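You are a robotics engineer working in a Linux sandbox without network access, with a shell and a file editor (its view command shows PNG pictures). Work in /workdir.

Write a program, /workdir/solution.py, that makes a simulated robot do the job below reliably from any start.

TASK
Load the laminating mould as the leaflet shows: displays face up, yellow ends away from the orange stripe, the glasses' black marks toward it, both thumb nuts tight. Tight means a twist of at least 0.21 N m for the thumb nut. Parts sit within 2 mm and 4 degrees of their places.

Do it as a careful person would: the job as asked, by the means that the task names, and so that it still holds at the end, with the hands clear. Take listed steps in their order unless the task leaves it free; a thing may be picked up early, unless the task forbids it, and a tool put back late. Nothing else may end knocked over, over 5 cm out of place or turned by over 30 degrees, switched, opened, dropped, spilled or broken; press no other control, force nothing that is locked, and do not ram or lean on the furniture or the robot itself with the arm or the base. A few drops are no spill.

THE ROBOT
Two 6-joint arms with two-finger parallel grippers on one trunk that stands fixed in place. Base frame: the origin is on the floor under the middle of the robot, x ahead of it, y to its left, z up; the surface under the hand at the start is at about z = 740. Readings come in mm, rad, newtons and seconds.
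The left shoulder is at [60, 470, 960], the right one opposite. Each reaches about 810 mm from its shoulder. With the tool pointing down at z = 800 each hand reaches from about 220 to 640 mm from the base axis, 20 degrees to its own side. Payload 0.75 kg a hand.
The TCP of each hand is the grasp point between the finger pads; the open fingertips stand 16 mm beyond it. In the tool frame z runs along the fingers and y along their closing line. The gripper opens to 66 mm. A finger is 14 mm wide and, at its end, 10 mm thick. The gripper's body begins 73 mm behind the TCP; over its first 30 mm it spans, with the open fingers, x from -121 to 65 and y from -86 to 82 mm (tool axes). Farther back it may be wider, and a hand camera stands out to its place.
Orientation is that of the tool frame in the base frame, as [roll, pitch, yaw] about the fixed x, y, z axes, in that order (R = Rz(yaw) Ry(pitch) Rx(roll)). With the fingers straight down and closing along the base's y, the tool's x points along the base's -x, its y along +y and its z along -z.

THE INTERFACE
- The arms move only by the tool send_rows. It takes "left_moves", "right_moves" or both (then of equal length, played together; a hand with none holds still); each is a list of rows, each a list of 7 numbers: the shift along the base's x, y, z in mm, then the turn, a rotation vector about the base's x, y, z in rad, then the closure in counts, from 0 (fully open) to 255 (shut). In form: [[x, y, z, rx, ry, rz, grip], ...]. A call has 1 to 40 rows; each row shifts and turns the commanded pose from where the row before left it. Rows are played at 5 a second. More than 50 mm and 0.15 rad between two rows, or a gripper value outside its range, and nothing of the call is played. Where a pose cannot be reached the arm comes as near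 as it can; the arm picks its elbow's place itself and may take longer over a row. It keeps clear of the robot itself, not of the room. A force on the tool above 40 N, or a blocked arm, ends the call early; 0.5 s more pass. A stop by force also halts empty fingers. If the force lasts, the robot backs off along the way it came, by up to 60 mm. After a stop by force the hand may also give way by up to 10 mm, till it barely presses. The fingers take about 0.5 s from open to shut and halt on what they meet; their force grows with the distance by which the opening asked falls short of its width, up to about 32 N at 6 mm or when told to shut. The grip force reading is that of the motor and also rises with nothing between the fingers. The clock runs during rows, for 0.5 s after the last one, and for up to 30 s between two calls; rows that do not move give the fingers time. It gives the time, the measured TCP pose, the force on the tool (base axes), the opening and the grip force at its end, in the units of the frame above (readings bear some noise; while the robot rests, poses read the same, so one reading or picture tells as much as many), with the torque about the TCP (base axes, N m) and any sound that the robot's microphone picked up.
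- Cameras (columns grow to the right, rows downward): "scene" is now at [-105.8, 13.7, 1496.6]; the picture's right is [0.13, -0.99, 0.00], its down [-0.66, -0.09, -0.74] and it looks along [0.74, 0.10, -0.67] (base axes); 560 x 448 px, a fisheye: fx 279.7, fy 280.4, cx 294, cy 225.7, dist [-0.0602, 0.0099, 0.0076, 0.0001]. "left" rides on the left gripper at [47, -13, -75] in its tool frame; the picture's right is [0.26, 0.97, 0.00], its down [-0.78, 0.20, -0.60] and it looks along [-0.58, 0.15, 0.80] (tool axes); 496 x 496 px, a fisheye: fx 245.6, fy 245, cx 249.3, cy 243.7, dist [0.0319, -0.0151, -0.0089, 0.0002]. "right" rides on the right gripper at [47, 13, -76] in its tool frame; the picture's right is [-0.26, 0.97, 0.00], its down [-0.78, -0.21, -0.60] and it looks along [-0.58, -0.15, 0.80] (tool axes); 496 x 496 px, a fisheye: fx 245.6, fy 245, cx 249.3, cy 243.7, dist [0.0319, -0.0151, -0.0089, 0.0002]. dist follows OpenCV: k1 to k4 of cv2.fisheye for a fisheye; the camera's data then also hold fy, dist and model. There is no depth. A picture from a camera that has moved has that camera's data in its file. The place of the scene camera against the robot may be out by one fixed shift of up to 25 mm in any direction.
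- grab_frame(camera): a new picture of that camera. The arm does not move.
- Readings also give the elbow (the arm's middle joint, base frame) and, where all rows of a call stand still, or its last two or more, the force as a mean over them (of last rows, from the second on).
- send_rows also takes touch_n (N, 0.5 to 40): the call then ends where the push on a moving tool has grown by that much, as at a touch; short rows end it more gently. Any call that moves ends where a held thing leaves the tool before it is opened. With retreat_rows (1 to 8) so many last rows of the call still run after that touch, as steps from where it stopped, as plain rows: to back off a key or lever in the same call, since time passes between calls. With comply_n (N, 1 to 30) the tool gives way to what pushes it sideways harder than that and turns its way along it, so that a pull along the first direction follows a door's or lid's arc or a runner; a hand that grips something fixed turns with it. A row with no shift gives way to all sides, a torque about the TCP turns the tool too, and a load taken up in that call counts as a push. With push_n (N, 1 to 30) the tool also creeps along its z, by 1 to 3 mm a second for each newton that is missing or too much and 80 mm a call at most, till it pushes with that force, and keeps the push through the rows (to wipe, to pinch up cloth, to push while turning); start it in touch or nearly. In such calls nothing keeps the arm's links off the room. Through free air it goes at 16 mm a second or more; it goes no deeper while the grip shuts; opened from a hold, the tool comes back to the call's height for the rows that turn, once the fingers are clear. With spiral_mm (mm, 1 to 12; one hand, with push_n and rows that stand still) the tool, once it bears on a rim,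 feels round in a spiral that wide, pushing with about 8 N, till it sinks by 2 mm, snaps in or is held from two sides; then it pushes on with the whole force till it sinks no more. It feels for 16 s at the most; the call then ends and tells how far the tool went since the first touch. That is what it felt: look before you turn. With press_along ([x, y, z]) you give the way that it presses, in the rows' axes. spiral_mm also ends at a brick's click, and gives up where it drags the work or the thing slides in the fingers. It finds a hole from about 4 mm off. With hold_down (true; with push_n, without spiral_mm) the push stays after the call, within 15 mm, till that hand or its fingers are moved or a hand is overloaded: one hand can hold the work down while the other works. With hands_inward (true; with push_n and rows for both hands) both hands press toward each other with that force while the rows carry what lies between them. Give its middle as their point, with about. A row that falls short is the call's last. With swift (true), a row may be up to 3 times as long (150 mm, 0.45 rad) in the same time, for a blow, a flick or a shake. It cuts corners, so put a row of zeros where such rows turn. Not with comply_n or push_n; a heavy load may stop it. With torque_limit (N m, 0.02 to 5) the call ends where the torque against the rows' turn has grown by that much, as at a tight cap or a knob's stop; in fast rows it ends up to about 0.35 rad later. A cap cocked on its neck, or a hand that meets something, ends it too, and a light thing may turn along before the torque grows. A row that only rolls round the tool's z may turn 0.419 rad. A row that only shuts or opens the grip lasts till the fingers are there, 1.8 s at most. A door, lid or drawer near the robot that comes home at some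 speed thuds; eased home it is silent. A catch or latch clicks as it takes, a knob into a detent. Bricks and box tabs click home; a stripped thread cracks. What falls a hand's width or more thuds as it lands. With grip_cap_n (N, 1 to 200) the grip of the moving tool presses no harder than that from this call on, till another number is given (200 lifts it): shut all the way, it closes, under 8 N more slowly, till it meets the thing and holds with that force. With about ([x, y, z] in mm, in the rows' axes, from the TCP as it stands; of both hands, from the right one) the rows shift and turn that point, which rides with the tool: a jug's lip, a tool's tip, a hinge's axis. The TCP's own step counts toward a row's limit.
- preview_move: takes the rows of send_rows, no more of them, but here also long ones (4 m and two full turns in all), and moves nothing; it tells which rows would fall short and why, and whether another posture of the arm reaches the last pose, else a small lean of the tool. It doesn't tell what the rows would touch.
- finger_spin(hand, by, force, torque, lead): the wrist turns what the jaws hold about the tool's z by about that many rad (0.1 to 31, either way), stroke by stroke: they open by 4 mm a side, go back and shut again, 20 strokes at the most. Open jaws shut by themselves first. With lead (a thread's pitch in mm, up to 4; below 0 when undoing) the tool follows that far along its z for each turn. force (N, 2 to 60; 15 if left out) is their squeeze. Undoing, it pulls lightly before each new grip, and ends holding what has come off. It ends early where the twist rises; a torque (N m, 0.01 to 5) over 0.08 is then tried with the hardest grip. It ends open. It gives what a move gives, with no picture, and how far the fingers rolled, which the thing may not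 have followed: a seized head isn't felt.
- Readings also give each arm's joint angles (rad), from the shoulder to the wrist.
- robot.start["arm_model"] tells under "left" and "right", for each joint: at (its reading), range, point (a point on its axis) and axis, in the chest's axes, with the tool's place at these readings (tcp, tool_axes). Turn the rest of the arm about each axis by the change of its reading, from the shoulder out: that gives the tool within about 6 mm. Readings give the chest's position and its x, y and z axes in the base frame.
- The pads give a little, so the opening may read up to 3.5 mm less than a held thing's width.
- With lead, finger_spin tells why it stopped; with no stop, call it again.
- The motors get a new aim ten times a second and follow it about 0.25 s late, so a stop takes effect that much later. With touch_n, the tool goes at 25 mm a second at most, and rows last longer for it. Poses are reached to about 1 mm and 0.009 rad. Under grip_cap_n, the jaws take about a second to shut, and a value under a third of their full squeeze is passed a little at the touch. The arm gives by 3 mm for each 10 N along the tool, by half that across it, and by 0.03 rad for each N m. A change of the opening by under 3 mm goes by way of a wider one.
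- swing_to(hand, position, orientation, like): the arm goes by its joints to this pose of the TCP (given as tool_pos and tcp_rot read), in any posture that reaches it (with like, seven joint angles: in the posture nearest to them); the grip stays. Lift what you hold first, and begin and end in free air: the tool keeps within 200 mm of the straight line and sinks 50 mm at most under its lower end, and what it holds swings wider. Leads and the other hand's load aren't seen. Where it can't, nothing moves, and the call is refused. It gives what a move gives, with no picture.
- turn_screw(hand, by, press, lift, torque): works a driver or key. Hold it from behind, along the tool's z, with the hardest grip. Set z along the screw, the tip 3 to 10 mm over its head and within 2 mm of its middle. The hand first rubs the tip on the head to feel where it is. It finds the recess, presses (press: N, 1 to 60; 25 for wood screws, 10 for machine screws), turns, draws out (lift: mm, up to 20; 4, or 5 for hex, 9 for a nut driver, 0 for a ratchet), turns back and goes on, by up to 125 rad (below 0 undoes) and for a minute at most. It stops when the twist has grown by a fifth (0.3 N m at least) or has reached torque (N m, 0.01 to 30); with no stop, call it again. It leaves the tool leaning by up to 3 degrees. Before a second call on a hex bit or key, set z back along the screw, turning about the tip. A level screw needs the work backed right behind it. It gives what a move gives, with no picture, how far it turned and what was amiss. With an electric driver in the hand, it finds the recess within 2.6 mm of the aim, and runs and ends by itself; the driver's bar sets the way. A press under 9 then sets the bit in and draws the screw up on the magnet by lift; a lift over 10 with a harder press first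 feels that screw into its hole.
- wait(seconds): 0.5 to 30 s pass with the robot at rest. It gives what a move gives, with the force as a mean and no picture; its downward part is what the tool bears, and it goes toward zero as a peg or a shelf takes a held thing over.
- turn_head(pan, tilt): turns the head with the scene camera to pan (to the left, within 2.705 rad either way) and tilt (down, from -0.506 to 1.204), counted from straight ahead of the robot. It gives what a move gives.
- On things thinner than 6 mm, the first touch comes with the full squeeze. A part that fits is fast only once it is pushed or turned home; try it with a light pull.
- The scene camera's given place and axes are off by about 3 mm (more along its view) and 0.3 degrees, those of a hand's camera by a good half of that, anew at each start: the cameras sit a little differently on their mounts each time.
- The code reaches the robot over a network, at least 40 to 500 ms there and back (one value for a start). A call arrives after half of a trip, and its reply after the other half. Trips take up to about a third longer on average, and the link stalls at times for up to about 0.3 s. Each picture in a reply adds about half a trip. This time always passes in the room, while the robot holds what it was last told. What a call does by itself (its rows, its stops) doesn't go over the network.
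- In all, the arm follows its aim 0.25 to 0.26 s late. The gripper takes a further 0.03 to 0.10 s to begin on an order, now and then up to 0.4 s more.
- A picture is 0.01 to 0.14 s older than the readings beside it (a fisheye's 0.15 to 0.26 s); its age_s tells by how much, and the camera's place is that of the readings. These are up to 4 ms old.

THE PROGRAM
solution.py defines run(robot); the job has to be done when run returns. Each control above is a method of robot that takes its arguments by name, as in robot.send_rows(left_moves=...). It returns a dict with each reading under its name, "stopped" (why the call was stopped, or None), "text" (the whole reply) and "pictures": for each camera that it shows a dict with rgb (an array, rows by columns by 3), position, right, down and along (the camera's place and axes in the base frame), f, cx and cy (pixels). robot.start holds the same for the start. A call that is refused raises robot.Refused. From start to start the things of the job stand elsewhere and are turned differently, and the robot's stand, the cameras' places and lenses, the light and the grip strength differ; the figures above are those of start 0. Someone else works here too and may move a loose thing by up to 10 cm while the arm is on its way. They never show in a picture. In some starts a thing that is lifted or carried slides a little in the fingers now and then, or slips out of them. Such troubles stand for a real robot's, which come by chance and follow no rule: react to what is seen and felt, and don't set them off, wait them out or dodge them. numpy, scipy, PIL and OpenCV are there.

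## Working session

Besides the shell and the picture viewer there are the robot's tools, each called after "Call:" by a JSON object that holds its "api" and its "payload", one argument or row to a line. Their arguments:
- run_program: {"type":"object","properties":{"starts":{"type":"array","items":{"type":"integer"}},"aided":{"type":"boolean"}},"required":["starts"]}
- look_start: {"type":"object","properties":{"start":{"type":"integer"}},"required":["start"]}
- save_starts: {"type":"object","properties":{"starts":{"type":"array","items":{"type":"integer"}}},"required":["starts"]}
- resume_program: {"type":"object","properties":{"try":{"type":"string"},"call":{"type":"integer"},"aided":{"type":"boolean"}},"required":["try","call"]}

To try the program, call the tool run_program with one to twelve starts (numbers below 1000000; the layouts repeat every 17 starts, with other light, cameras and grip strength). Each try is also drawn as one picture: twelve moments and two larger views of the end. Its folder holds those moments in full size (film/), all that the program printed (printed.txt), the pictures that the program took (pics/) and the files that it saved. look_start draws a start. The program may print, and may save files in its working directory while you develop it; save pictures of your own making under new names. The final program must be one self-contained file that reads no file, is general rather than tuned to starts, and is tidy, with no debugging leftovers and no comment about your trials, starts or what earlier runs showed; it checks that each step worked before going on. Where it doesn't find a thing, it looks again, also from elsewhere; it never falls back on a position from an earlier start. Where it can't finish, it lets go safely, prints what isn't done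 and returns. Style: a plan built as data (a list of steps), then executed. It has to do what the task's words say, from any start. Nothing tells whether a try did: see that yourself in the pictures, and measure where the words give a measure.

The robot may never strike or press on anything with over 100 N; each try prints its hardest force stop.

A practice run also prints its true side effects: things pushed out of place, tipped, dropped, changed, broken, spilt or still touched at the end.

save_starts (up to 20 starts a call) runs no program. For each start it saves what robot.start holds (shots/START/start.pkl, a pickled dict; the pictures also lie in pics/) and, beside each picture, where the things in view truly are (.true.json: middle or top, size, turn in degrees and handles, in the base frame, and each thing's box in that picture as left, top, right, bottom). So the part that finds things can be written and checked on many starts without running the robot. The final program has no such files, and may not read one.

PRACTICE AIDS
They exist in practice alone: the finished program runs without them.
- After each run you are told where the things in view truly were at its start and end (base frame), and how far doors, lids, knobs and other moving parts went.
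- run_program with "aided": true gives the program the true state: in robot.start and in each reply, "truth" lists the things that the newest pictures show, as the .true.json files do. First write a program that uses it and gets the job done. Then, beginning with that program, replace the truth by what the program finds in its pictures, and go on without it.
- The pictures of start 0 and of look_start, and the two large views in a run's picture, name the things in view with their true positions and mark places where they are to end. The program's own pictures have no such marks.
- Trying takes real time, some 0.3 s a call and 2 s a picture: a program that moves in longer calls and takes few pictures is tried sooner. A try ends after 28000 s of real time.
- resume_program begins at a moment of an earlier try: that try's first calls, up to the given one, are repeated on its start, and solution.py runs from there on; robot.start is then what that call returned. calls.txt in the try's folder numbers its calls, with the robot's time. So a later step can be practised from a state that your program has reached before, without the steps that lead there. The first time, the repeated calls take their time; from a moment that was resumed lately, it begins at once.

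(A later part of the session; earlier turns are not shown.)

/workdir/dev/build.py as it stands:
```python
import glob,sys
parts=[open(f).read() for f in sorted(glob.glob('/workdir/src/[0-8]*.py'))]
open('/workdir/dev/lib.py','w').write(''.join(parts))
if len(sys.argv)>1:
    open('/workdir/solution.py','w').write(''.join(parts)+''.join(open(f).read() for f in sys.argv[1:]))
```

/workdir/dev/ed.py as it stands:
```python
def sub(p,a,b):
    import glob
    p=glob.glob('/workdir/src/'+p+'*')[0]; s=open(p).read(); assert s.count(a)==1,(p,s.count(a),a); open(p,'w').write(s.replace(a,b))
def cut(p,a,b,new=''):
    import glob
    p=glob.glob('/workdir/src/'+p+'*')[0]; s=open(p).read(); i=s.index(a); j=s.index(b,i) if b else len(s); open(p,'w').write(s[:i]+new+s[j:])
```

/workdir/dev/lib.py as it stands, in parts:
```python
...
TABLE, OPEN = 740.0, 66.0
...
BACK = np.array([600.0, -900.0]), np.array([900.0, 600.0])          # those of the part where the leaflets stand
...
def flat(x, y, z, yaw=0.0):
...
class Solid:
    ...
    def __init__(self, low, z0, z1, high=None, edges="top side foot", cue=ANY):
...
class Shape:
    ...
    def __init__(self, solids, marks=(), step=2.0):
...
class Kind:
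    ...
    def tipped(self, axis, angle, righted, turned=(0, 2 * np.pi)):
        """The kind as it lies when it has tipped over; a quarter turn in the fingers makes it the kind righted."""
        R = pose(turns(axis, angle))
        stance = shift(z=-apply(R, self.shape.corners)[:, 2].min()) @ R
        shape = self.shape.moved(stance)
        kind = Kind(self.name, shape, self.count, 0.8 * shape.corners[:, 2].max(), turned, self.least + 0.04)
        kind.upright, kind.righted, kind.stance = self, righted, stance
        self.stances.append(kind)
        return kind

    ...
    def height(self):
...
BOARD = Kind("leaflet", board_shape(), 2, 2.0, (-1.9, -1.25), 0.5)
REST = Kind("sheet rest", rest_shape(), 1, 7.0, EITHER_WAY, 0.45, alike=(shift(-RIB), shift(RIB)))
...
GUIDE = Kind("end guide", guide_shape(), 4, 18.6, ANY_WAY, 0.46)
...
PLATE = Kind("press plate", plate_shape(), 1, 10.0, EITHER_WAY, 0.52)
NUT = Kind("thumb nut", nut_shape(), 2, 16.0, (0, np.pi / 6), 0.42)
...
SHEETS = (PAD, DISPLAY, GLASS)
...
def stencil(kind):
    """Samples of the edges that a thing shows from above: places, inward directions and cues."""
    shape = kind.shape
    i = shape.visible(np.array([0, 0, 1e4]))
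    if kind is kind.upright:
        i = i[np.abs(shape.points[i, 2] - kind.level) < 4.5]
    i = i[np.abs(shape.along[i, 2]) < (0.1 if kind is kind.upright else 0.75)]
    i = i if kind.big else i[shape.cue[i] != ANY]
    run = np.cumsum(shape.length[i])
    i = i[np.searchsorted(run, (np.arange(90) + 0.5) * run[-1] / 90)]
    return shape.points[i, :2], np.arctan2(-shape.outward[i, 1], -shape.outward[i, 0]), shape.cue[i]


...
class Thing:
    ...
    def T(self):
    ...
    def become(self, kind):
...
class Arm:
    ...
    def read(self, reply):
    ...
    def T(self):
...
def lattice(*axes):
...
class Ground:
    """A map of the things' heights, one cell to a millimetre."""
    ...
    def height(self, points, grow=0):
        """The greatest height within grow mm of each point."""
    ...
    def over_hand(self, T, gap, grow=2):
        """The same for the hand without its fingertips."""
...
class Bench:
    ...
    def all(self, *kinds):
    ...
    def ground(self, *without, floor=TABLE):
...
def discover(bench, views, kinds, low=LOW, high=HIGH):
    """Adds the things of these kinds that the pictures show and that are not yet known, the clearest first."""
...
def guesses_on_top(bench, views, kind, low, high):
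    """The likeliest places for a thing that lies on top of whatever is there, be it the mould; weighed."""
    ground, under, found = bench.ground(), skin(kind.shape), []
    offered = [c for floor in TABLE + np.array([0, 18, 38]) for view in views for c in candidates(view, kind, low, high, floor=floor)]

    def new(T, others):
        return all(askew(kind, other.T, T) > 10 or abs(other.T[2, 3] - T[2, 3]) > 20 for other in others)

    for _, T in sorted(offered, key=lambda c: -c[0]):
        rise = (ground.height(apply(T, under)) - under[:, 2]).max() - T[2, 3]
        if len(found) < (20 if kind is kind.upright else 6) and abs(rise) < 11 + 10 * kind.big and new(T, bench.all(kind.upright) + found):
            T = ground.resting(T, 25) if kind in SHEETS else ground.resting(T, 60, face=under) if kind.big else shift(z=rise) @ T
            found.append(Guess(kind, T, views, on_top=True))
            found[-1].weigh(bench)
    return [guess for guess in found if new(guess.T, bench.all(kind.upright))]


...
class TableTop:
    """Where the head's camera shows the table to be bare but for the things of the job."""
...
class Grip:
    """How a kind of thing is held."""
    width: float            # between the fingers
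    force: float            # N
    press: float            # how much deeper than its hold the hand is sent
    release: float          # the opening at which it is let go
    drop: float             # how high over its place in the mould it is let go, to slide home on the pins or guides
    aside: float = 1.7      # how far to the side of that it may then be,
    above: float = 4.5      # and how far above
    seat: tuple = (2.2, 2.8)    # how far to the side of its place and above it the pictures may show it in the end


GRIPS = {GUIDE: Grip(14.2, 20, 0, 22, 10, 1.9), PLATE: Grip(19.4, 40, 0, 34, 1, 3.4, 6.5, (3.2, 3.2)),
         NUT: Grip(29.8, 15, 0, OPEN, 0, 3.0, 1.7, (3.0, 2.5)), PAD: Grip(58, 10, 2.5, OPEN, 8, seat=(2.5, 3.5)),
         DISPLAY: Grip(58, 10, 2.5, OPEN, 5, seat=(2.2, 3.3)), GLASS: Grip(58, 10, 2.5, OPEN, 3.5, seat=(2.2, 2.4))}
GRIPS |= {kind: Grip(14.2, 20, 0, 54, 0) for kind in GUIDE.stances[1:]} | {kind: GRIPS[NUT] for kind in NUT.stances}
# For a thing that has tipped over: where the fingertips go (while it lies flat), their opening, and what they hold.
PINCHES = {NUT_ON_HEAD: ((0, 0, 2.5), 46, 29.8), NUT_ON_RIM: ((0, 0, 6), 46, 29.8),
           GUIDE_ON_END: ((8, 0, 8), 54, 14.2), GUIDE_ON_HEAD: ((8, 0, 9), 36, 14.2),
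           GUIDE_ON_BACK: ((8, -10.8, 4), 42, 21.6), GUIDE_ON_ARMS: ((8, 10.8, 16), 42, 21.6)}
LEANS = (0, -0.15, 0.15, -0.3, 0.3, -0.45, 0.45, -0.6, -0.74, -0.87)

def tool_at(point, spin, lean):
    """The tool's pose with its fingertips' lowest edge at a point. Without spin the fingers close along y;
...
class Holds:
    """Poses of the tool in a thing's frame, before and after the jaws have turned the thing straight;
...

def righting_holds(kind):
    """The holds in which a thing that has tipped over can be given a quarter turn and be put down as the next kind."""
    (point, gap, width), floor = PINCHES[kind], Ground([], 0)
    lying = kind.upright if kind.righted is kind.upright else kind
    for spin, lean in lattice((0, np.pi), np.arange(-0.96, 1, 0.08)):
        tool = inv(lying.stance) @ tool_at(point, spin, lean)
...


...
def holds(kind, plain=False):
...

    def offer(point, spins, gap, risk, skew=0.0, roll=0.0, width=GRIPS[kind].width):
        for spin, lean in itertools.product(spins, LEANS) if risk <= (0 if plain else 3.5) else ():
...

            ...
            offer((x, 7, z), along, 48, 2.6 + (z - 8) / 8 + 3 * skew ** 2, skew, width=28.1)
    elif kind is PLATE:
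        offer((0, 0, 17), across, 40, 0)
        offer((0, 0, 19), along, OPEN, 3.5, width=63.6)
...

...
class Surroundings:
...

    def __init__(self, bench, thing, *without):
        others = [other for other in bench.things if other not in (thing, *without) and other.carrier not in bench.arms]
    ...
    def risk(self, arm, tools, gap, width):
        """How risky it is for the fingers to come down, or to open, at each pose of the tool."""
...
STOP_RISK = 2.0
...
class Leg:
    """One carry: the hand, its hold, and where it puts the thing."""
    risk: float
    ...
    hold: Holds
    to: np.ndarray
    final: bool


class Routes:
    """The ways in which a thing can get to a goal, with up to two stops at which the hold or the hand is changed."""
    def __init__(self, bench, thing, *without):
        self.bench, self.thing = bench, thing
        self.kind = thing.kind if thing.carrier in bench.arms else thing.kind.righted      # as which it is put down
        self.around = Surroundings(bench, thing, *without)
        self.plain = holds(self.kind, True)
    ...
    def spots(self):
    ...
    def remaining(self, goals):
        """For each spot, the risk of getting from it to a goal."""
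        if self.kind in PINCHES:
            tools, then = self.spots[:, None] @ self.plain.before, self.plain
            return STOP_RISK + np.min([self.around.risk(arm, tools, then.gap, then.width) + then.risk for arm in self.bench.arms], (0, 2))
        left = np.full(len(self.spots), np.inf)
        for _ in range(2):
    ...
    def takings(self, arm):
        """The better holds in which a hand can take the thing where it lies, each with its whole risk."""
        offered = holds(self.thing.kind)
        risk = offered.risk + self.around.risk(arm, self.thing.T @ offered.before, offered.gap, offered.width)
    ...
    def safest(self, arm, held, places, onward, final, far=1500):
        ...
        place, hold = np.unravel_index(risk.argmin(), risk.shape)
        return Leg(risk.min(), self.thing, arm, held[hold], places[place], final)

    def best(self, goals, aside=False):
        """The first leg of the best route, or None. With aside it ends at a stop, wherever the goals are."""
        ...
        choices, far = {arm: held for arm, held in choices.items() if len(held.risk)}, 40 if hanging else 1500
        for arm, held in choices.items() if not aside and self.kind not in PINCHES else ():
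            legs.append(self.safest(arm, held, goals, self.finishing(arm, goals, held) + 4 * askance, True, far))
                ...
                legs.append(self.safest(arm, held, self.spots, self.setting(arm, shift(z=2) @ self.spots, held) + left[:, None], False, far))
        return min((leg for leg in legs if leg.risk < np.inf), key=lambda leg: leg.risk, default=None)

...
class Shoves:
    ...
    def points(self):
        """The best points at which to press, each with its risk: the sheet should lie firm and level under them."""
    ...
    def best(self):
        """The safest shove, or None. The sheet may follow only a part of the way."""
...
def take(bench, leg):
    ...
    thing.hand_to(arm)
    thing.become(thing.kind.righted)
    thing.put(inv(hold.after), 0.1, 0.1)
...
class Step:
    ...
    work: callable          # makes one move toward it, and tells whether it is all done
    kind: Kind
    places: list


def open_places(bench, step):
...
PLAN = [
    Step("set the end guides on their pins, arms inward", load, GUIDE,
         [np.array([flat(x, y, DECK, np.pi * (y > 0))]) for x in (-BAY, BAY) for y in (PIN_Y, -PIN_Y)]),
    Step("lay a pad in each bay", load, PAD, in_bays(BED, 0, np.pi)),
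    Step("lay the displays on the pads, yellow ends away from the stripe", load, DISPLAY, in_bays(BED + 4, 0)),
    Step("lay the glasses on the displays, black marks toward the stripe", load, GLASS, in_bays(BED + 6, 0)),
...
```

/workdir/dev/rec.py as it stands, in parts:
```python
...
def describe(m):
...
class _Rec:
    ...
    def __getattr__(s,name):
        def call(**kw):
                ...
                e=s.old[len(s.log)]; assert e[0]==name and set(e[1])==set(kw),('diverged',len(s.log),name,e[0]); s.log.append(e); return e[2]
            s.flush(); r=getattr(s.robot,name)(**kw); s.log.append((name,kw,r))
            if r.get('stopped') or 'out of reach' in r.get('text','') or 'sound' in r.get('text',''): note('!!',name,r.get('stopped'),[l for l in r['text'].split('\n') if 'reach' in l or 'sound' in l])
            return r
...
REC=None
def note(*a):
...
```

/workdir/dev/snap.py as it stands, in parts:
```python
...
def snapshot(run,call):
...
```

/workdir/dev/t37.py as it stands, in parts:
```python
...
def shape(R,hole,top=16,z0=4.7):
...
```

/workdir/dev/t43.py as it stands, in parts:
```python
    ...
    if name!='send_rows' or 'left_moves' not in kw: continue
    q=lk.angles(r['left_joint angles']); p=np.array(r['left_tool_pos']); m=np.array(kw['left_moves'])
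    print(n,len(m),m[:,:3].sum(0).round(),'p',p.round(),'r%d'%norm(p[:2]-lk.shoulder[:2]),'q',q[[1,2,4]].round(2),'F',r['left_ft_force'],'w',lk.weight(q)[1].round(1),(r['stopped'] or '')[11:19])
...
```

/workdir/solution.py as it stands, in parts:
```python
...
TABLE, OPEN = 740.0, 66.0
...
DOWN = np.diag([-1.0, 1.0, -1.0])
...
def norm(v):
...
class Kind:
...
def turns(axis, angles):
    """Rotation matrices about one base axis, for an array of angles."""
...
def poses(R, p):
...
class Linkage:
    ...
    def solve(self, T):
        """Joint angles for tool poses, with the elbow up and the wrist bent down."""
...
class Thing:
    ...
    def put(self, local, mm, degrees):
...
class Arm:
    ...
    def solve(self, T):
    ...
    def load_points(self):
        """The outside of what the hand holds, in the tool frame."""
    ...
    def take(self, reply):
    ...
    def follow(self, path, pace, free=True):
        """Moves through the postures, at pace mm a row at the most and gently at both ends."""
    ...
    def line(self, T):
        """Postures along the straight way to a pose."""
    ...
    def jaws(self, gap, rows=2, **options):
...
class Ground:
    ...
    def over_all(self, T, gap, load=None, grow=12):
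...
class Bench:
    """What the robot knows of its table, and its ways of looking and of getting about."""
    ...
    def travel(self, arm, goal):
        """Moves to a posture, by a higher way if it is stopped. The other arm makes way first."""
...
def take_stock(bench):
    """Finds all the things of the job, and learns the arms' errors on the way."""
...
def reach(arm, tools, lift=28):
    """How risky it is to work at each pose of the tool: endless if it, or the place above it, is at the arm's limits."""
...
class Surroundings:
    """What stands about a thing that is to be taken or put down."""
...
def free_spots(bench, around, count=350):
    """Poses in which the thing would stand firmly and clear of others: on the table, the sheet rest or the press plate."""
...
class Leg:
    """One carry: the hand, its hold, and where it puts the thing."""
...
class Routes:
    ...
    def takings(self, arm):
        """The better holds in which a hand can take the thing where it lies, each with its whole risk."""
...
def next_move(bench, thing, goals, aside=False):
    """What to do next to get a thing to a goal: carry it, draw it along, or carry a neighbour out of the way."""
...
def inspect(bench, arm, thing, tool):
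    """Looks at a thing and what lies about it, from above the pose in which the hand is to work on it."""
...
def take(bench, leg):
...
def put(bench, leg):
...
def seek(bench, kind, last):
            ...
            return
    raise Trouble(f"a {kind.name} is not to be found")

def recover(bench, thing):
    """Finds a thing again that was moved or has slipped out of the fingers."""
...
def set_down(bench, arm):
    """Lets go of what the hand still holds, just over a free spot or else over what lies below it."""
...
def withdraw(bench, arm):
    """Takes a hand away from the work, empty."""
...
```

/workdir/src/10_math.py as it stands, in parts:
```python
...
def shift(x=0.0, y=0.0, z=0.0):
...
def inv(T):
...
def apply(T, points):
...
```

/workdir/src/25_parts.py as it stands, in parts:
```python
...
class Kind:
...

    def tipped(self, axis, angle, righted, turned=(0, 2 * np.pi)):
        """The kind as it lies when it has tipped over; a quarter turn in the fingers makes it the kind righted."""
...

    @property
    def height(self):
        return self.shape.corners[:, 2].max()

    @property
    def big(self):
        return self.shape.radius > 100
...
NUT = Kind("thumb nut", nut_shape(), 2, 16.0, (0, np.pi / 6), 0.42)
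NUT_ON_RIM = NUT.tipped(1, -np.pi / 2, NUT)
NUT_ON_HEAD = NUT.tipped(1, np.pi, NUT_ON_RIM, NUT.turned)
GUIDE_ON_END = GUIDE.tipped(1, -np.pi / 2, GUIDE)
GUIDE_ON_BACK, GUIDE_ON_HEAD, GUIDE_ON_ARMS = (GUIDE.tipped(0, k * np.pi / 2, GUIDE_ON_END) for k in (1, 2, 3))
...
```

```bash
cd /workdir/dev; export OMP_NUM_THREADS=1 OPENBLAS_NUM_THREADS=1; sed -i 's/np.arange(-0.96, 1, 0.08)/np.arange(-0.96, 1, 0.04)/' ../src/70_holds.py; python build.py; cat > t63.py <<'E'
"""plans the righting of tipped things at random places"""
import sys,time,numpy as np,lib
from lib import *
from snap import snapshot
b=snapshot(sys.argv[1],1); lib.note=lambda *a:None; b.lenience=0; V=b.views
discover(b,V,[BOARD],*BACK); discover(b,V,[PLATE]); discover(b,V[1:],SHEETS); discover(b,V,[REST,GUIDE,NUT]); b.top=TableTop(V[0],b.things)
for a in b.arms: a.load=None
rng=np.random.default_rng(1)
for kind in NUT.stances[1:]+GUIDE.stances[2:]:
  for n in range(6):
    th=b.all(kind.upright)[0]; goals=b.mould.T@np.concatenate([s for s in PLAN if s.kind is kind.upright][0].places)
    while True:
        p=np.r_[rng.uniform([270,-350],[620,250]),TABLE]
        if b.ground(th).height(p,45)<=TABLE: break
    th.become(kind); th.local=flat(*p,rng.uniform(-3,3)); out='%s%d (%d,%d)'%(kind.name[-3:],kind.upright.stances.index(kind),*p[:2]); t=time.time()
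    for k in range(6):
        leg=Routes(b,th).best(goals)
        if not leg: out+=' NONE'; break
        out+=' | %s %.1f/%.1f l%.2f>(%d,%d,%d)'%(leg.arm.hand[0],leg.hold.risk,leg.risk,np.arcsin(leg.hold.before[2,0]),*leg.to[:3,3]-[0,0,740])
        if leg.final: break
        th.become(th.kind.righted); th.local=leg.to
    print(out,'%.0fs'%(time.time()-t),flush=True)
E
python t63.py 023_46
```

```text
nut1 (532,-181) NONE 0s
nut1 (607,-259) NONE 0s
nut1 (501,-202) | r 0.2/2.5 l0.61>(478,-129,0) | r 0.0/0.1 l0.00>(363,-74,49) 2s
nut1 (544,-172) NONE 0s
nut1 (453,-260) | r 0.3/2.4 l0.61>(582,-348,0) | r 0.0/0.2 l0.00>(363,-74,49) 2s
nut1 (599,-229) NONE 0s
nut2 (480,-177) NONE 0s
nut2 (603,-257) | r 0.7/3.2 l-0.92>(474,-345,-1) | r 0.3/2.4 l0.61>(465,-346,0) | r 0.0/0.2 l0.00>(363,-74,49) 3s
nut2 (286,-245) | r 0.4/2.8 l-0.92>(292,-265,-1) | r 0.2/2.4 l0.61>(351,-343,0) | r 0.0/0.2 l0.00>(363,-74,49) 2s
nut2 (277,-279) | r 0.6/3.0 l-0.92>(282,-262,-1) | r 0.2/2.4 l0.61>(317,-341,0) | r 0.0/0.2 l0.00>(363,-74,49) 3s
nut2 (276,-300) | r 0.4/2.8 l-0.92>(295,-290,-1) | r 0.2/2.3 l0.61>(330,-303,0) | r 0.0/0.2 l0.00>(363,-74,49) 3s
nut2 (579,-160) | r 0.3/2.8 l-0.92>(573,-341,-1) | r 0.2/2.5 l0.61>(379,-354,0) | r 0.0/0.2 l0.00>(363,-74,49) 3s
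ide2 (416,-300) NONE 1s
ide2 (485,-330) NONE 0s
ide2 (292,-250) | r 0.1/2.5 l0.56>(546,-96,3) | r 0.1/0.8 l-1.13>(294,-17,14) 1s
ide2 (474,-310) NONE 0s
ide2 (343,-267) NONE 0s
ide2 (286,-308) NONE 0s
ide3 (551,-189) NONE 0s
ide3 (542,-183) | r 0.2/3.2 l-0.76>(556,-73,11) | l 0.6/1.3 l-1.09>(436,76,13) 1s
ide3 (444,-327) | r 0.2/2.9 l-0.76>(546,-74,11) | l 0.5/1.2 l-1.09>(436,76,13) 1s
ide3 (419,-276) NONE 0s
ide3 (357,-289) NONE 0s
ide3 (283,-294) NONE 0s
ide4 (456,-255) | r 0.1/2.5 l-0.92>(564,-78,11) | l 0.4/1.4 l-0.97>(436,76,13) 1s
ide4 (339,-287) NONE 0s
ide4 (569,-217) | r 0.0/2.2 l0.56>(564,-78,11) | r 0.1/1.0 l-1.05>(294,-17,14) 1s
ide4 (590,-255) NONE 0s
ide4 (270,-252) | r 0.2/2.8 l-0.92>(569,-80,11) | l 0.3/1.5 l-0.93>(436,76,13) 1s
ide4 (607,-191) NONE 0s
```

```bash
cd /workdir/dev; export OMP_NUM_THREADS=1 OPENBLAS_NUM_THREADS=1; cat > /tmp/p.py <<'E'
from ed import *
import re
p='/workdir/src/25_parts.py'; s=open(p).read(); open(p,'w').write(s.replace('.tipped(','.tip_over(').replace('def tipped(','def tip_over('))
sub('25','''    @property
    def height(self):''','''    @property
    def tipped(self):
        return self is not self.upright

    @property
    def height(self):''')
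sub('37','''    if kind is kind.upright:
        i = i[np.abs(shape.points[i, 2] - kind.level) < 4.5]
    i = i[np.abs(shape.along[i, 2]) < (0.1 if kind is kind.upright else 0.75)]
''','''    rising = np.abs(shape.along[i, 2])
    i = i[rising < 0.75] if kind.tipped else i[(rising < 0.1) & (np.abs(shape.points[i, 2] - kind.level) < 4.5)]
''')
sub('62','''(20 if kind is kind.upright else 6)''','''(6 if kind.tipped else 20)''')
cut('70','GRIPS |= ','LEANS = (','''GRIPS |= {NUT_ON_HEAD: Grip(29.8, 20, 0, 46), NUT_ON_RIM: Grip(29.8, 20, 0, 46), GUIDE_ON_END: Grip(14.2, 20, 0, 54),
          GUIDE_ON_HEAD: Grip(14.2, 20, 0, 36), GUIDE_ON_BACK: Grip(21.6, 20, 0, 42), GUIDE_ON_ARMS: Grip(21.6, 20, 0, 42)}
''')
sub('70','''    drop: float             #''','''    drop: float = 0.0       #''')
cut('70','def righting_holds','    def offer(','''def pinch(kind):
    """Where the fingertips go on a nut or a guide that may have tipped over, and the spins with which they can."""
    point = apply(kind.stance, (0, 0, 10.3) if kind.upright is NUT else (8, 0, 10.8))
    return np.r_[point[:2], max(point[2] - 4, 2.5)], np.arange(12) * np.pi / 6 if kind is NUT_ON_HEAD else (0, np.pi)


@functools.cache
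def righting_holds(kind):
    """The holds in which a thing that has tipped over can be given a quarter turn, and be put down as the next kind."""
    lying, floor, grip, found = kind if kind.righted.tipped else kind.upright, Ground([], 0), GRIPS[kind], []
    for spin, lean in lattice(pinch(kind)[1], np.arange(-0.96, 1, 0.04)):
        tool = inv(lying.stance) @ tool_at(pinch(lying)[0], np.pi * (spin >= np.pi), lean)
        before, after = flat(0, 0, 0, spin % np.pi) @ kind.stance @ tool, kind.righted.stance @ tool
        room = floor.over_hand(np.array([before, after]), grip.release).min()
        found += [(before, after, grip.release, grip.width, 1 / room)] if room > 1 else []
    return Holds(*zip(*found))


@functools.cache
def holds(kind, plain=False):
    """The ways to hold a kind of thing; the plain ones are those for a thing that lies clear of others."""
    found = []

''')
sub('70','''    elif kind is PLATE:
        offer(''','''    elif kind.tipped:
        offer(*pinch(kind), GRIPS[kind].release, 0)
    elif kind is PLATE:
        offer(''')
sub('72','''    to: np.ndarray
    final: bool
''','''    kind: Kind
    to: np.ndarray
    final: bool
''')
sub('72','''"""One carry: the hand, its hold, and where it puts the thing."""''','''"""One carry: the hand, its hold, which way up it puts the thing and where."""''')
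sub('72','''        self.bench, self.thing = bench, thing
        self.kind = thing.kind if thing.carrier in bench.arms else thing.kind.righted      # as which it is put down
''','''        self.bench, self.thing, self.without = bench, thing, without
        self.kind = thing.kind.righted if righting and thing.carrier not in bench.arms else thing.kind
''')
sub('72','''def __init__(self, bench, thing, *without):''','''def __init__(self, bench, thing, *without, righting=True):''')
sub('72','''        if self.kind in PINCHES:
            tools, then = self.spots[:, None] @ self.plain.before, self.plain
''','''        if self.kind.tipped:
            then = righting_holds(self.kind)
            tools = self.spots[:, None] @ then.before
''')
sub('72','''offered = holds(self.thing.kind)''','''offered = holds(self.kind) if self.kind is self.thing.kind else righting_holds(self.thing.kind)''')
sub('72','''held[hold], places[place], final)''','''held[hold], self.kind, places[place], final)''')
sub('72','''not aside and self.kind not in PINCHES else''','''not (aside or self.kind.tipped) else''')
sub('72','''        return min((leg for leg in legs if''','''        if self.kind is not self.thing.kind:
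            legs += filter(None, [Routes(self.bench, self.thing, *self.without, righting=False).best(goals, aside)])
            legs[-1].risk += STOP_RISK if legs and legs[-1].kind is self.thing.kind else 0
        return min((leg for leg in legs if''')
sub('80','thing.become(thing.kind.righted)','thing.become(leg.kind)')
E
PYTHONPATH=. python /tmp/p.py; cat > /tmp/p.py <<'E'
from ed import *
sub('72','''            legs += filter(None, [Routes(self.bench, self.thing, *self.without, righting=False).best(goals, aside)])
            legs[-1].risk += STOP_RISK if legs and legs[-1].kind is self.thing.kind else 0
''','''            legs += filter(None, [Routes(self.bench, self.thing, *self.without, righting=False).best(goals, aside)])
''')
sub('72','''            return STOP_RISK + np.min([self.around.risk(arm, tools, then.gap, then.width) + then.risk for arm in self.bench.arms], (0, 2))
''','''            risks = [self.around.risk(arm, tools, then.gap, then.width) + then.risk for arm in self.bench.arms]
            return np.min(risks, (0, 2)) + (STOP_RISK + 1) * (2 + self.kind.righted.tipped)
''')
E
PYTHONPATH=. python /tmp/p.py; python build.py; sed -i 's/th.become(th.kind.righted)/th.become(leg.kind)/' t63.py; python t63.py 023_46
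```

```text
nut1 (532,-181) | r 0.0/6.3 l0.00>(481,-292,-1) | r 0.2/2.3 l0.61>(486,-343,0) | r 0.0/0.2 l0.00>(363,-74,49) 4s
nut1 (607,-259) | r 0.0/6.3 l0.15>(621,-241,-1) | r 0.2/2.4 l0.61>(596,-343,0) | r 0.0/0.2 l0.00>(363,-74,49) 3s
nut1 (501,-202) | r 0.2/2.5 l0.61>(502,-330,0) | r 0.0/0.2 l0.00>(363,-74,49) 3s
nut1 (544,-172) | r 0.0/6.3 l0.00>(545,-194,-1) | r 0.2/2.4 l0.61>(364,-338,0) | r 0.0/0.2 l0.00>(363,-74,49) 4s
nut1 (453,-260) | r 0.2/2.4 l0.61>(333,-325,0) | r 0.0/0.2 l0.00>(363,-74,49) 3s
nut1 (599,-229) | r 0.1/6.4 l0.15>(550,-205,-1) | r 0.2/2.4 l0.61>(498,-333,0) | r 0.0/0.2 l0.00>(363,-74,49) 3s
nut2 (480,-177) | r 0.0/9.4 l0.00>(483,-311,0) | r 0.3/6.7 l-0.92>(493,-321,-1) | r 0.3/2.4 l-0.93>(488,-322,0) | r 0.0/0.2 l0.00>(363,-74,49) 6s
nut2 (603,-257) | r 0.7/7.4 l0.64>(343,-342,-1) | r 0.2/2.3 l0.61>(308,-323,0) | r 0.0/0.2 l0.00>(363,-74,49) 5s
nut2 (286,-245) | r 0.7/7.1 l-0.92>(289,-265,-1) | r 0.2/2.4 l0.61>(295,-308,0) | r 0.0/0.2 l0.00>(363,-74,49) 5s
nut2 (277,-279) | r 0.6/7.0 l-0.92>(337,-307,-1) | r 0.2/2.4 l0.61>(315,-351,0) | r 0.0/0.2 l0.00>(363,-74,49) 4s
nut2 (276,-300) | r 2.9/9.2 l-0.92>(292,-283,-1) | r 0.2/2.3 l0.61>(314,-276,0) | r 0.0/0.1 l0.00>(363,-74,49) 4s
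nut2 (579,-160) | r 0.3/6.8 l-0.92>(472,-300,-1) | r 0.2/2.3 l0.61>(494,-319,0) | r 0.0/0.2 l0.00>(363,-74,49) 4s
ide2 (416,-300) | r 0.0/9.1 l0.00>(411,-310,0) | r 0.0/9.1 l0.00>(413,-311,0) | r 0.0/9.1 l0.00>(411,-312,0) | r 0.0/9.1 l0.00>(410,-310,0) | r 0.0/9.1 l0.00>(413,-314,0) | r 0.0/9.1 l0.00>(406,-318,0) 6s
ide2 (278,-310) | r 2.6/9.0 l0.56>(553,-74,11) | r 0.1/0.9 l-1.09>(294,-17,14) 2s
ide2 (292,-250) | r 0.0/9.1 l0.00>(299,-259,0) | r 0.0/9.1 l0.00>(307,-253,0) | r 0.1/6.5 l0.52>(601,-76,11) | r 0.2/0.8 l-1.17>(294,-17,14) 4s
ide2 (286,-308) | r 0.0/9.1 l0.00>(291,-291,0) | r 0.1/6.7 l0.56>(560,-71,11) | r 0.1/0.9 l-1.09>(294,-17,14) 2s
ide2 (551,-189) | r 0.1/6.5 l0.52>(592,-73,11) | r 0.1/0.7 l-1.17>(294,-17,14) 2s
ide2 (542,-183) | r 0.0/9.1 l0.00>(523,-201,0) | r 0.2/6.5 l0.56>(545,-29,3) | r 0.2/0.7 l-1.17>(294,-17,14) 3s
ide3 (357,-289) | r 0.0/9.1 l0.00>(365,-299,0) | r 0.0/9.1 l0.00>(370,-304,0) | r 0.0/9.0 l0.00>(372,-303,0) | r 0.0/9.1 l0.00>(373,-296,0) | r 0.0/9.1 l0.00>(371,-299,0) | r 0.0/9.1 l0.00>(378,-301,0) 7s
ide3 (283,-294) | r 0.0/9.1 l0.00>(291,-295,0) | r 0.0/9.1 l0.00>(292,-300,0) | r 0.0/9.1 l0.00>(298,-304,0) | r 0.0/9.1 l0.00>(302,-300,0) | r 0.0/9.1 l0.00>(299,-301,0) | r 0.0/9.1 l0.00>(296,-301,0) 6s
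ide3 (456,-255) | r 0.0/9.1 l0.00>(443,-278,0) | r 0.0/9.1 l0.00>(447,-285,0) | r 0.0/9.0 l0.00>(445,-285,0) | r 0.0/9.1 l0.00>(440,-286,0) | r 0.0/9.1 l0.00>(443,-298,0) | r 0.0/9.1 l0.00>(438,-302,0) 7s
ide3 (339,-287) | r 0.0/9.1 l0.00>(334,-272,0) | r 0.0/9.1 l0.00>(334,-266,0) | r 0.0/9.1 l0.00>(337,-270,0) | r 0.0/9.1 l0.00>(331,-268,0) | r 0.0/9.1 l0.00>(328,-276,0) | r 0.0/9.1 l0.00>(333,-273,0) 6s
ide3 (569,-217) | r 0.0/9.1 l0.15>(588,-239,0) | r 0.0/9.1 l0.15>(586,-238,0) | r 0.0/9.1 l0.15>(594,-248,0) | r 0.0/9.1 l0.15>(593,-246,0) | r 0.0/9.1 l0.15>(585,-240,0) | r 0.0/9.1 l0.15>(590,-245,0) 6s
ide3 (590,-255) | r 0.1/9.2 l0.15>(496,-209,0) | r 0.0/9.1 l0.00>(493,-209,0) | r 0.0/9.1 l0.00>(486,-207,0) | r 0.0/9.1 l0.00>(488,-207,0) | r 0.0/9.1 l0.00>(494,-206,0) | r 0.0/9.1 l0.00>(488,-212,0) 6s
ide4 (270,-252) | r 0.2/6.5 l-0.88>(550,-84,11) | r 0.1/1.0 l-1.05>(294,-17,14) 2s
ide4 (607,-191) | r 0.2/9.3 l0.30>(524,-187,0) | r 0.1/6.7 l0.56>(571,-71,11) | l 0.6/1.3 l-1.09>(436,76,13) 2s
ide4 (551,-187) | r 0.0/9.1 l0.00>(538,-196,0) | r 0.0/9.1 l0.00>(527,-195,0) | r 0.0/6.4 l0.56>(545,-79,11) | l 0.3/1.1 l-1.05>(436,76,13) 4s
ide4 (578,-225) | r 0.0/9.1 l-0.15>(544,-210,0) | r 0.2/7.0 l-0.84>(583,-73,11) | l 0.3/1.4 l-0.97>(436,76,13) 2s
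ide4 (417,-334) | r 0.0/9.0 l0.00>(416,-321,0) | r 0.0/6.5 l-0.92>(556,-70,11) | l 0.2/1.1 l-1.05>(436,76,13) 3s
ide4 (617,-324) | r 0.1/6.4 l0.56>(541,-39,3) | r 0.2/1.1 l-1.01>(294,-17,14) 1s
```

```bash
cd /workdir/dev; export OMP_NUM_THREADS=1 OPENBLAS_NUM_THREADS=1; cat > /tmp/p.py <<'E'
from ed import *
sub('25','''        stance = shift(z=-apply(R, self.shape.corners)[:, 2].min()) @ R
''','''        stance = shift(*-apply(R, self.shape.centre)[:2], -apply(R, self.shape.corners)[:, 2].min()) @ R
''')
sub('72','''            return np.min(risks, (0, 2)) + (STOP_RISK + 1) * (2 + self.kind.righted.tipped)
''','''            return STOP_RISK + np.min(risks, (0, 2))
''')
cut('72','''        if self.kind is not self.thing.kind:
            legs +=''',None,'''        leg = min((leg for leg in legs if leg.risk < np.inf), key=lambda leg: leg.risk, default=None)
        if self.kind is not self.thing.kind and (leg is None or leg.hold.risk > 2.5):       # it needs more room to be righted
            return Routes(self.bench, self.thing, *self.without, righting=False).best(goals, aside) or leg
        return leg
''')
E
PYTHONPATH=. python /tmp/p.py; python build.py; python t63.py 023_46 | cut -c1-190 | awk 'NR%2'; cat e8.py
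```

```text
nut1 (532,-181) | r 0.0/2.3 l0.00>(481,-292,-1) | r 0.2/2.3 l0.61>(486,-343,0) | r 0.0/0.2 l0.00>(363,-74,49) 3s
nut1 (501,-202) | r 0.0/2.2 l0.00>(492,-219,-1) | r 0.2/2.4 l0.61>(488,-109,0) | r 0.0/0.1 l0.00>(363,-74,49) 3s
nut1 (453,-260) | r 0.2/2.6 l0.61>(301,-249,0) | r 0.0/0.1 l0.00>(363,-74,49) 2s
nut2 (480,-177) | r 0.0/2.4 l0.00>(454,-112,0) | r 0.4/2.8 l-0.92>(320,-276,-1) | r 0.2/2.3 l0.61>(324,-295,0) | r 0.0/0.2 l0.00>(363,-74,49) 4s
nut2 (286,-245) | r 0.7/3.1 l-0.92>(300,-272,-1) | r 0.2/2.3 l0.61>(303,-282,0) | r 0.0/0.1 l0.00>(363,-74,49) 3s
nut2 (276,-300) | r 0.0/2.4 l0.00>(313,-305,0) | r 0.3/2.8 l-0.92>(477,-338,-1) | r 0.2/2.3 l0.61>(478,-351,0) | r 0.0/0.2 l0.00>(363,-74,49) 4s
ide2 (416,-300) | r 0.1/2.2 l0.44>(443,-314,0) | r 0.2/1.9 l0.81>(294,-17,14) 1s
ide2 (292,-250) | r 0.1/2.2 l0.52>(277,-254,0) | r 0.2/0.7 l-1.17>(294,-17,14) 1s
ide2 (551,-189) | r 0.1/2.2 l0.48>(588,-238,0) | r 0.1/1.1 l-1.05>(294,-17,14) 1s
ide3 (357,-289) | r 0.1/2.2 l-0.80>(345,-287,0) | r 0.2/1.2 l-1.01>(294,-17,14) 1s
ide3 (456,-255) | r 0.0/2.1 l0.52>(452,-260,0) | r 0.2/1.2 l-1.01>(294,-17,14) 1s
ide3 (569,-217) | r 0.1/2.3 l0.48>(309,-249,0) | r 0.0/0.9 l-1.05>(294,-17,14) 1s
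ide4 (270,-252) | r 0.0/2.2 l0.52>(284,-233,0) | r 0.2/1.2 l-1.01>(294,-17,14) 1s
ide4 (551,-187) | r 0.0/2.1 l0.00>(555,-212,0) | r 0.0/2.1 l-0.88>(568,-249,0) | r 0.3/0.9 l-1.21>(294,-17,14) 2s
ide4 (417,-334) | r 0.1/2.1 l-0.88>(435,-325,0) | r 0.2/0.8 l-1.17>(294,-17,14) 1s

def run(robot):
    bench=Bench(robot); take_stock(bench)
    def truth(thing):
        tr=[t for t in REC.log[-1][2].get('truth') or [] if t['name'].split()[-1]==thing.kind.name]
        return min(tr,key=lambda t:norm(np.array(t['centre'])-thing.T[:3,3])) if tr else None
    free=[s for s in bench.all(*SHEETS) if not s.under and tilt_of(s.T)<0.04 and 749<s.T[2,3]<752.5]
    sheet,arm=min(itertools.product(free,bench.arms),key=lambda p:norm(p[1].linkage.shoulder-p[0].T[:3,3]))
    note('X sheet',sheet.kind.name,sheet.T[:3,3],np.degrees(yaw_of(sheet.T)))
    rest=bench.all(REST)[0]
    for lean,depth,push in [(l,d,p) for l in (-0.6,-0.3,0,-0.85,0.45) for d,p in ((3.5,0),(8,0),(14,0),(1,4),(1,10))]:
      try:
        if not sheet.fresh:
            bench.view_of(arm,apply(sheet.T,sheet.shape.corners),150,240); look_at(bench,arm,sheet); bench.lay(sheet); sheet.fresh=True
        y=(inv(rest.T)@sheet.T)[1,3]; way=rest.T[:3,1]*(-24 if y>0 else 24)
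        path=np.array([shift(*way*k/6)@sheet.T for k in range(7)]); g=bench.ground(sheet); best=[]
        for spin in np.arange(24)*np.pi/12:
            frames=np.array([flat(*T[:2,3],T[2,3]+sheet.kind.height,yaw_of(T)+spin) for T in path])
            gap=min(OPEN,2*(20/max(abs(np.sin(spin)),0.1)-10))
            tools=frames@tool_at((0,0,0),0,lean); r=reach(arm,tools).max()
            if r<np.inf and g.over_hand(tools,gap).min()>5: best.append((r+(OPEN-gap)/40,gap,inv(sheet.T)@tools))
        if not best: note('X none',lean); continue
        _,gap,rel=min(best,key=lambda b:b[0])
        h=hover(bench,arm,sheet,rel[0],gap)
        if h is None: note('X hover'); continue
        arm.picture(); t0=truth(sheet)
        tools=shift(z=-depth)@sheet.T@rel
        arm.follow(arm.line(tools[0]),4,free=False)
        if push:
            arm.send([arm.servo.aim]*5,[arm.grip]*5,push_n=push,press_along=[0,0,-1])
            p0=arm.T; f0=arm.reply[arm.hand+'_ft_force']
            aims=[shift(*way*k/8*1.25)@arm.servo.aim for k in range(1,9)]
            arm.send(aims,[arm.grip]*8,push_n=push,press_along=[0,0,-1]); arm.lose_aim()
        else:
            p0=arm.T; f0=arm.reply[arm.hand+'_ft_force']
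            arm.follow(arm.solve(tools),6,free=False)
        p1=arm.T; f1=arm.reply[arm.hand+'_ft_force']; z0=(sheet.T@rel[0])[2,3]
        sheet.put(shift(*way*0.6)@sheet.T,[9,9,1],[1,1,6]); sheet.fresh=False
        let_go(bench,arm,gap,50); look_at(bench,arm,sheet); t1=truth(sheet); bench.lay(sheet); sheet.fresh=True
        mv=(np.array(t1['centre'])-t0['centre'])@unit(way) if t0 and t1 else np.nan
        note('X lean',lean,'depth',depth,'push',push,'gap',int(gap),'hand %.0f sheet %.0f'%((p1-p0)[:3,3]@unit(way),mv),'dz %.1f %.1f'%(p0[2,3]-z0,p1[2,3]-z0),'Fz',f0[2],f1[2])
      except Trouble as t:
        note('X trouble',t); sheet.loosen([9,9,1],[1,1,6]); sheet.fresh=False
```

```bash
cd /workdir/dev; export OMP_NUM_THREADS=1 OPENBLAS_NUM_THREADS=1; cat > e9.py <<'E'

def run(robot):
    bench=Bench(robot); take_stock(bench); draw=bench.random.uniform
    def truth(thing):
        for e in REC.recent[::-1]:
            tr=[t for t in e if t['name']==thing.kind.name and norm(np.array(t['centre'])-thing.T[:3,3])<45]
            if tr: return '%s t%d'%(tr[0]['centre'],tr[0]['tilt'])
    def kn(k): return k.name[-3:]+str(k.upright.stances.index(k))
    order=[NUT_ON_HEAD,GUIDE_ON_BACK,NUT_ON_RIM,GUIDE_ON_HEAD,NUT_ON_HEAD,GUIDE_ON_ARMS]
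    k0=int(abs(robot.start['left_tool_pos'][0])*10)%6
    for target in order[k0:]+order[:k0]:
      try:
        kind=target.upright
        cands=[t for t in bench.all(kind) if t.carrier is None and t.kind is kind]
        thing,arm=min(itertools.product(cands,bench.arms),key=lambda p:norm(p[1].linkage.shoulder-p[0].T[:3,3]))
        for _ in range(4):
            H=Routes(bench,thing).takings(arm); lean=np.abs(H.after[:,2,0])
            hold=H[int(np.argmin(H.risk-(6*lean if 'HEAD' and target in (NUT_ON_HEAD,GUIDE_ON_HEAD) else 0)))]
            if not thing.fresh: inspect(bench,arm,thing,thing.T@hold.before); continue
            take(bench,Leg(0,thing,arm,hold,kind,thing.T,False))
            if arm.load: break
        if not arm.load: note('X not taken'); continue
        around=Surroundings(bench,thing); spots=free_spots(bench,around,kind)
        spots=spots[(spots[:,2,3]<TABLE+1)&(spots[:,0,3]>340)&(spots[:,0,3]<560)&(around.ground.height(spots[:,:3,3],45)<=TABLE)]
        n=6000; R=turns(2,draw(-np.pi,np.pi,n))@turns(1,draw(-1.5,1.0,n))@DOWN@turns(2,draw(-np.pi,np.pi,n))
        P=spots[bench.random.integers(0,len(spots),n),:3,3]
        tools=poses(R,P); tools[:,2,3]+=6-bench.ground().over_all(tools,OPEN,arm.load_points(),8)
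        up=(tools@thing.local@inv(target.stance))[:,2,2]
        score=up-(tools[:,2,3]-TABLE)/300-reach(arm,tools)/3
        tool=tools[score.argmax()]; note('X target',kn(target),'up',up[score.argmax()],'h',tool[2,3]-TABLE)
        bench.travel(arm,arm.solve(shift(z=30)@tool)); arm.follow(arm.line(tool),6)
        arm.jaws(OPEN,4)
        lost=thing; things=set(bench.things)
        for n in range(14):
            try:
                if lost:
                    t,lost=lost,None; recover(bench,t)
                    thing=[t for t in bench.all(kind) if t not in things][0]; things=set(bench.things); note('X found',kn(thing.kind),thing.T[:3,3],truth(thing))
                if thing.kind is kind and thing.carrier is None: note('X upright',truth(thing)); break
                step=[s for s in PLAN if s.kind is kind][0]
                move=next_move(bench,thing,lambda o:bench.mould.T@np.concatenate([s for s in PLAN if s.kind is o.kind.upright][0].places),True)
                note('X MOVE',kn(thing.kind),move and kn(move.kind),move and describe(move),truth(thing))
                if move is None: break
                if arm_:=[a for a in bench.arms if a.load]: put(bench,next_move(bench,arm_[0].load,lambda o:bench.mould.T@np.concatenate([s for s in PLAN if s.kind is o.kind.upright][0].places),True) if move.thing is not arm_[0].load else move)
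                elif not move.thing.fresh: inspect(bench,move.arm,move.thing,move.thing.T@move.hold.before)
                else: take(bench,move)
            except Trouble as t:
                note('X TROUBLE',t); lost=t.thing if isinstance(t,Lost) else None
                if 'to be found' in str(t): break
      except Trouble as t: note('X TROUBLE outer',t)
      for a in bench.arms:
        if a.load: set_down(bench,a)
    for a in bench.arms: withdraw(bench,a)
E
python - <<'E'
s=open('rec.py').read()
if 'recent' not in s:
    s=s.replace("    done=0\n","    done=0; recent=[]\n").replace("s.log.append((name,kw,r))\n            if r.get('stopped')","s.log.append((name,kw,r)); s.recent=(s.recent+[r.get('truth') or []]*(name=='grab_frame'))[-4:]\n            if r.get('stopped')")
    open('rec.py','w').write(s)
E
python build.py e9.py rec.py; python -c "import ast;ast.parse(open('/workdir/solution.py').read())"
```

```text
(no output)
```

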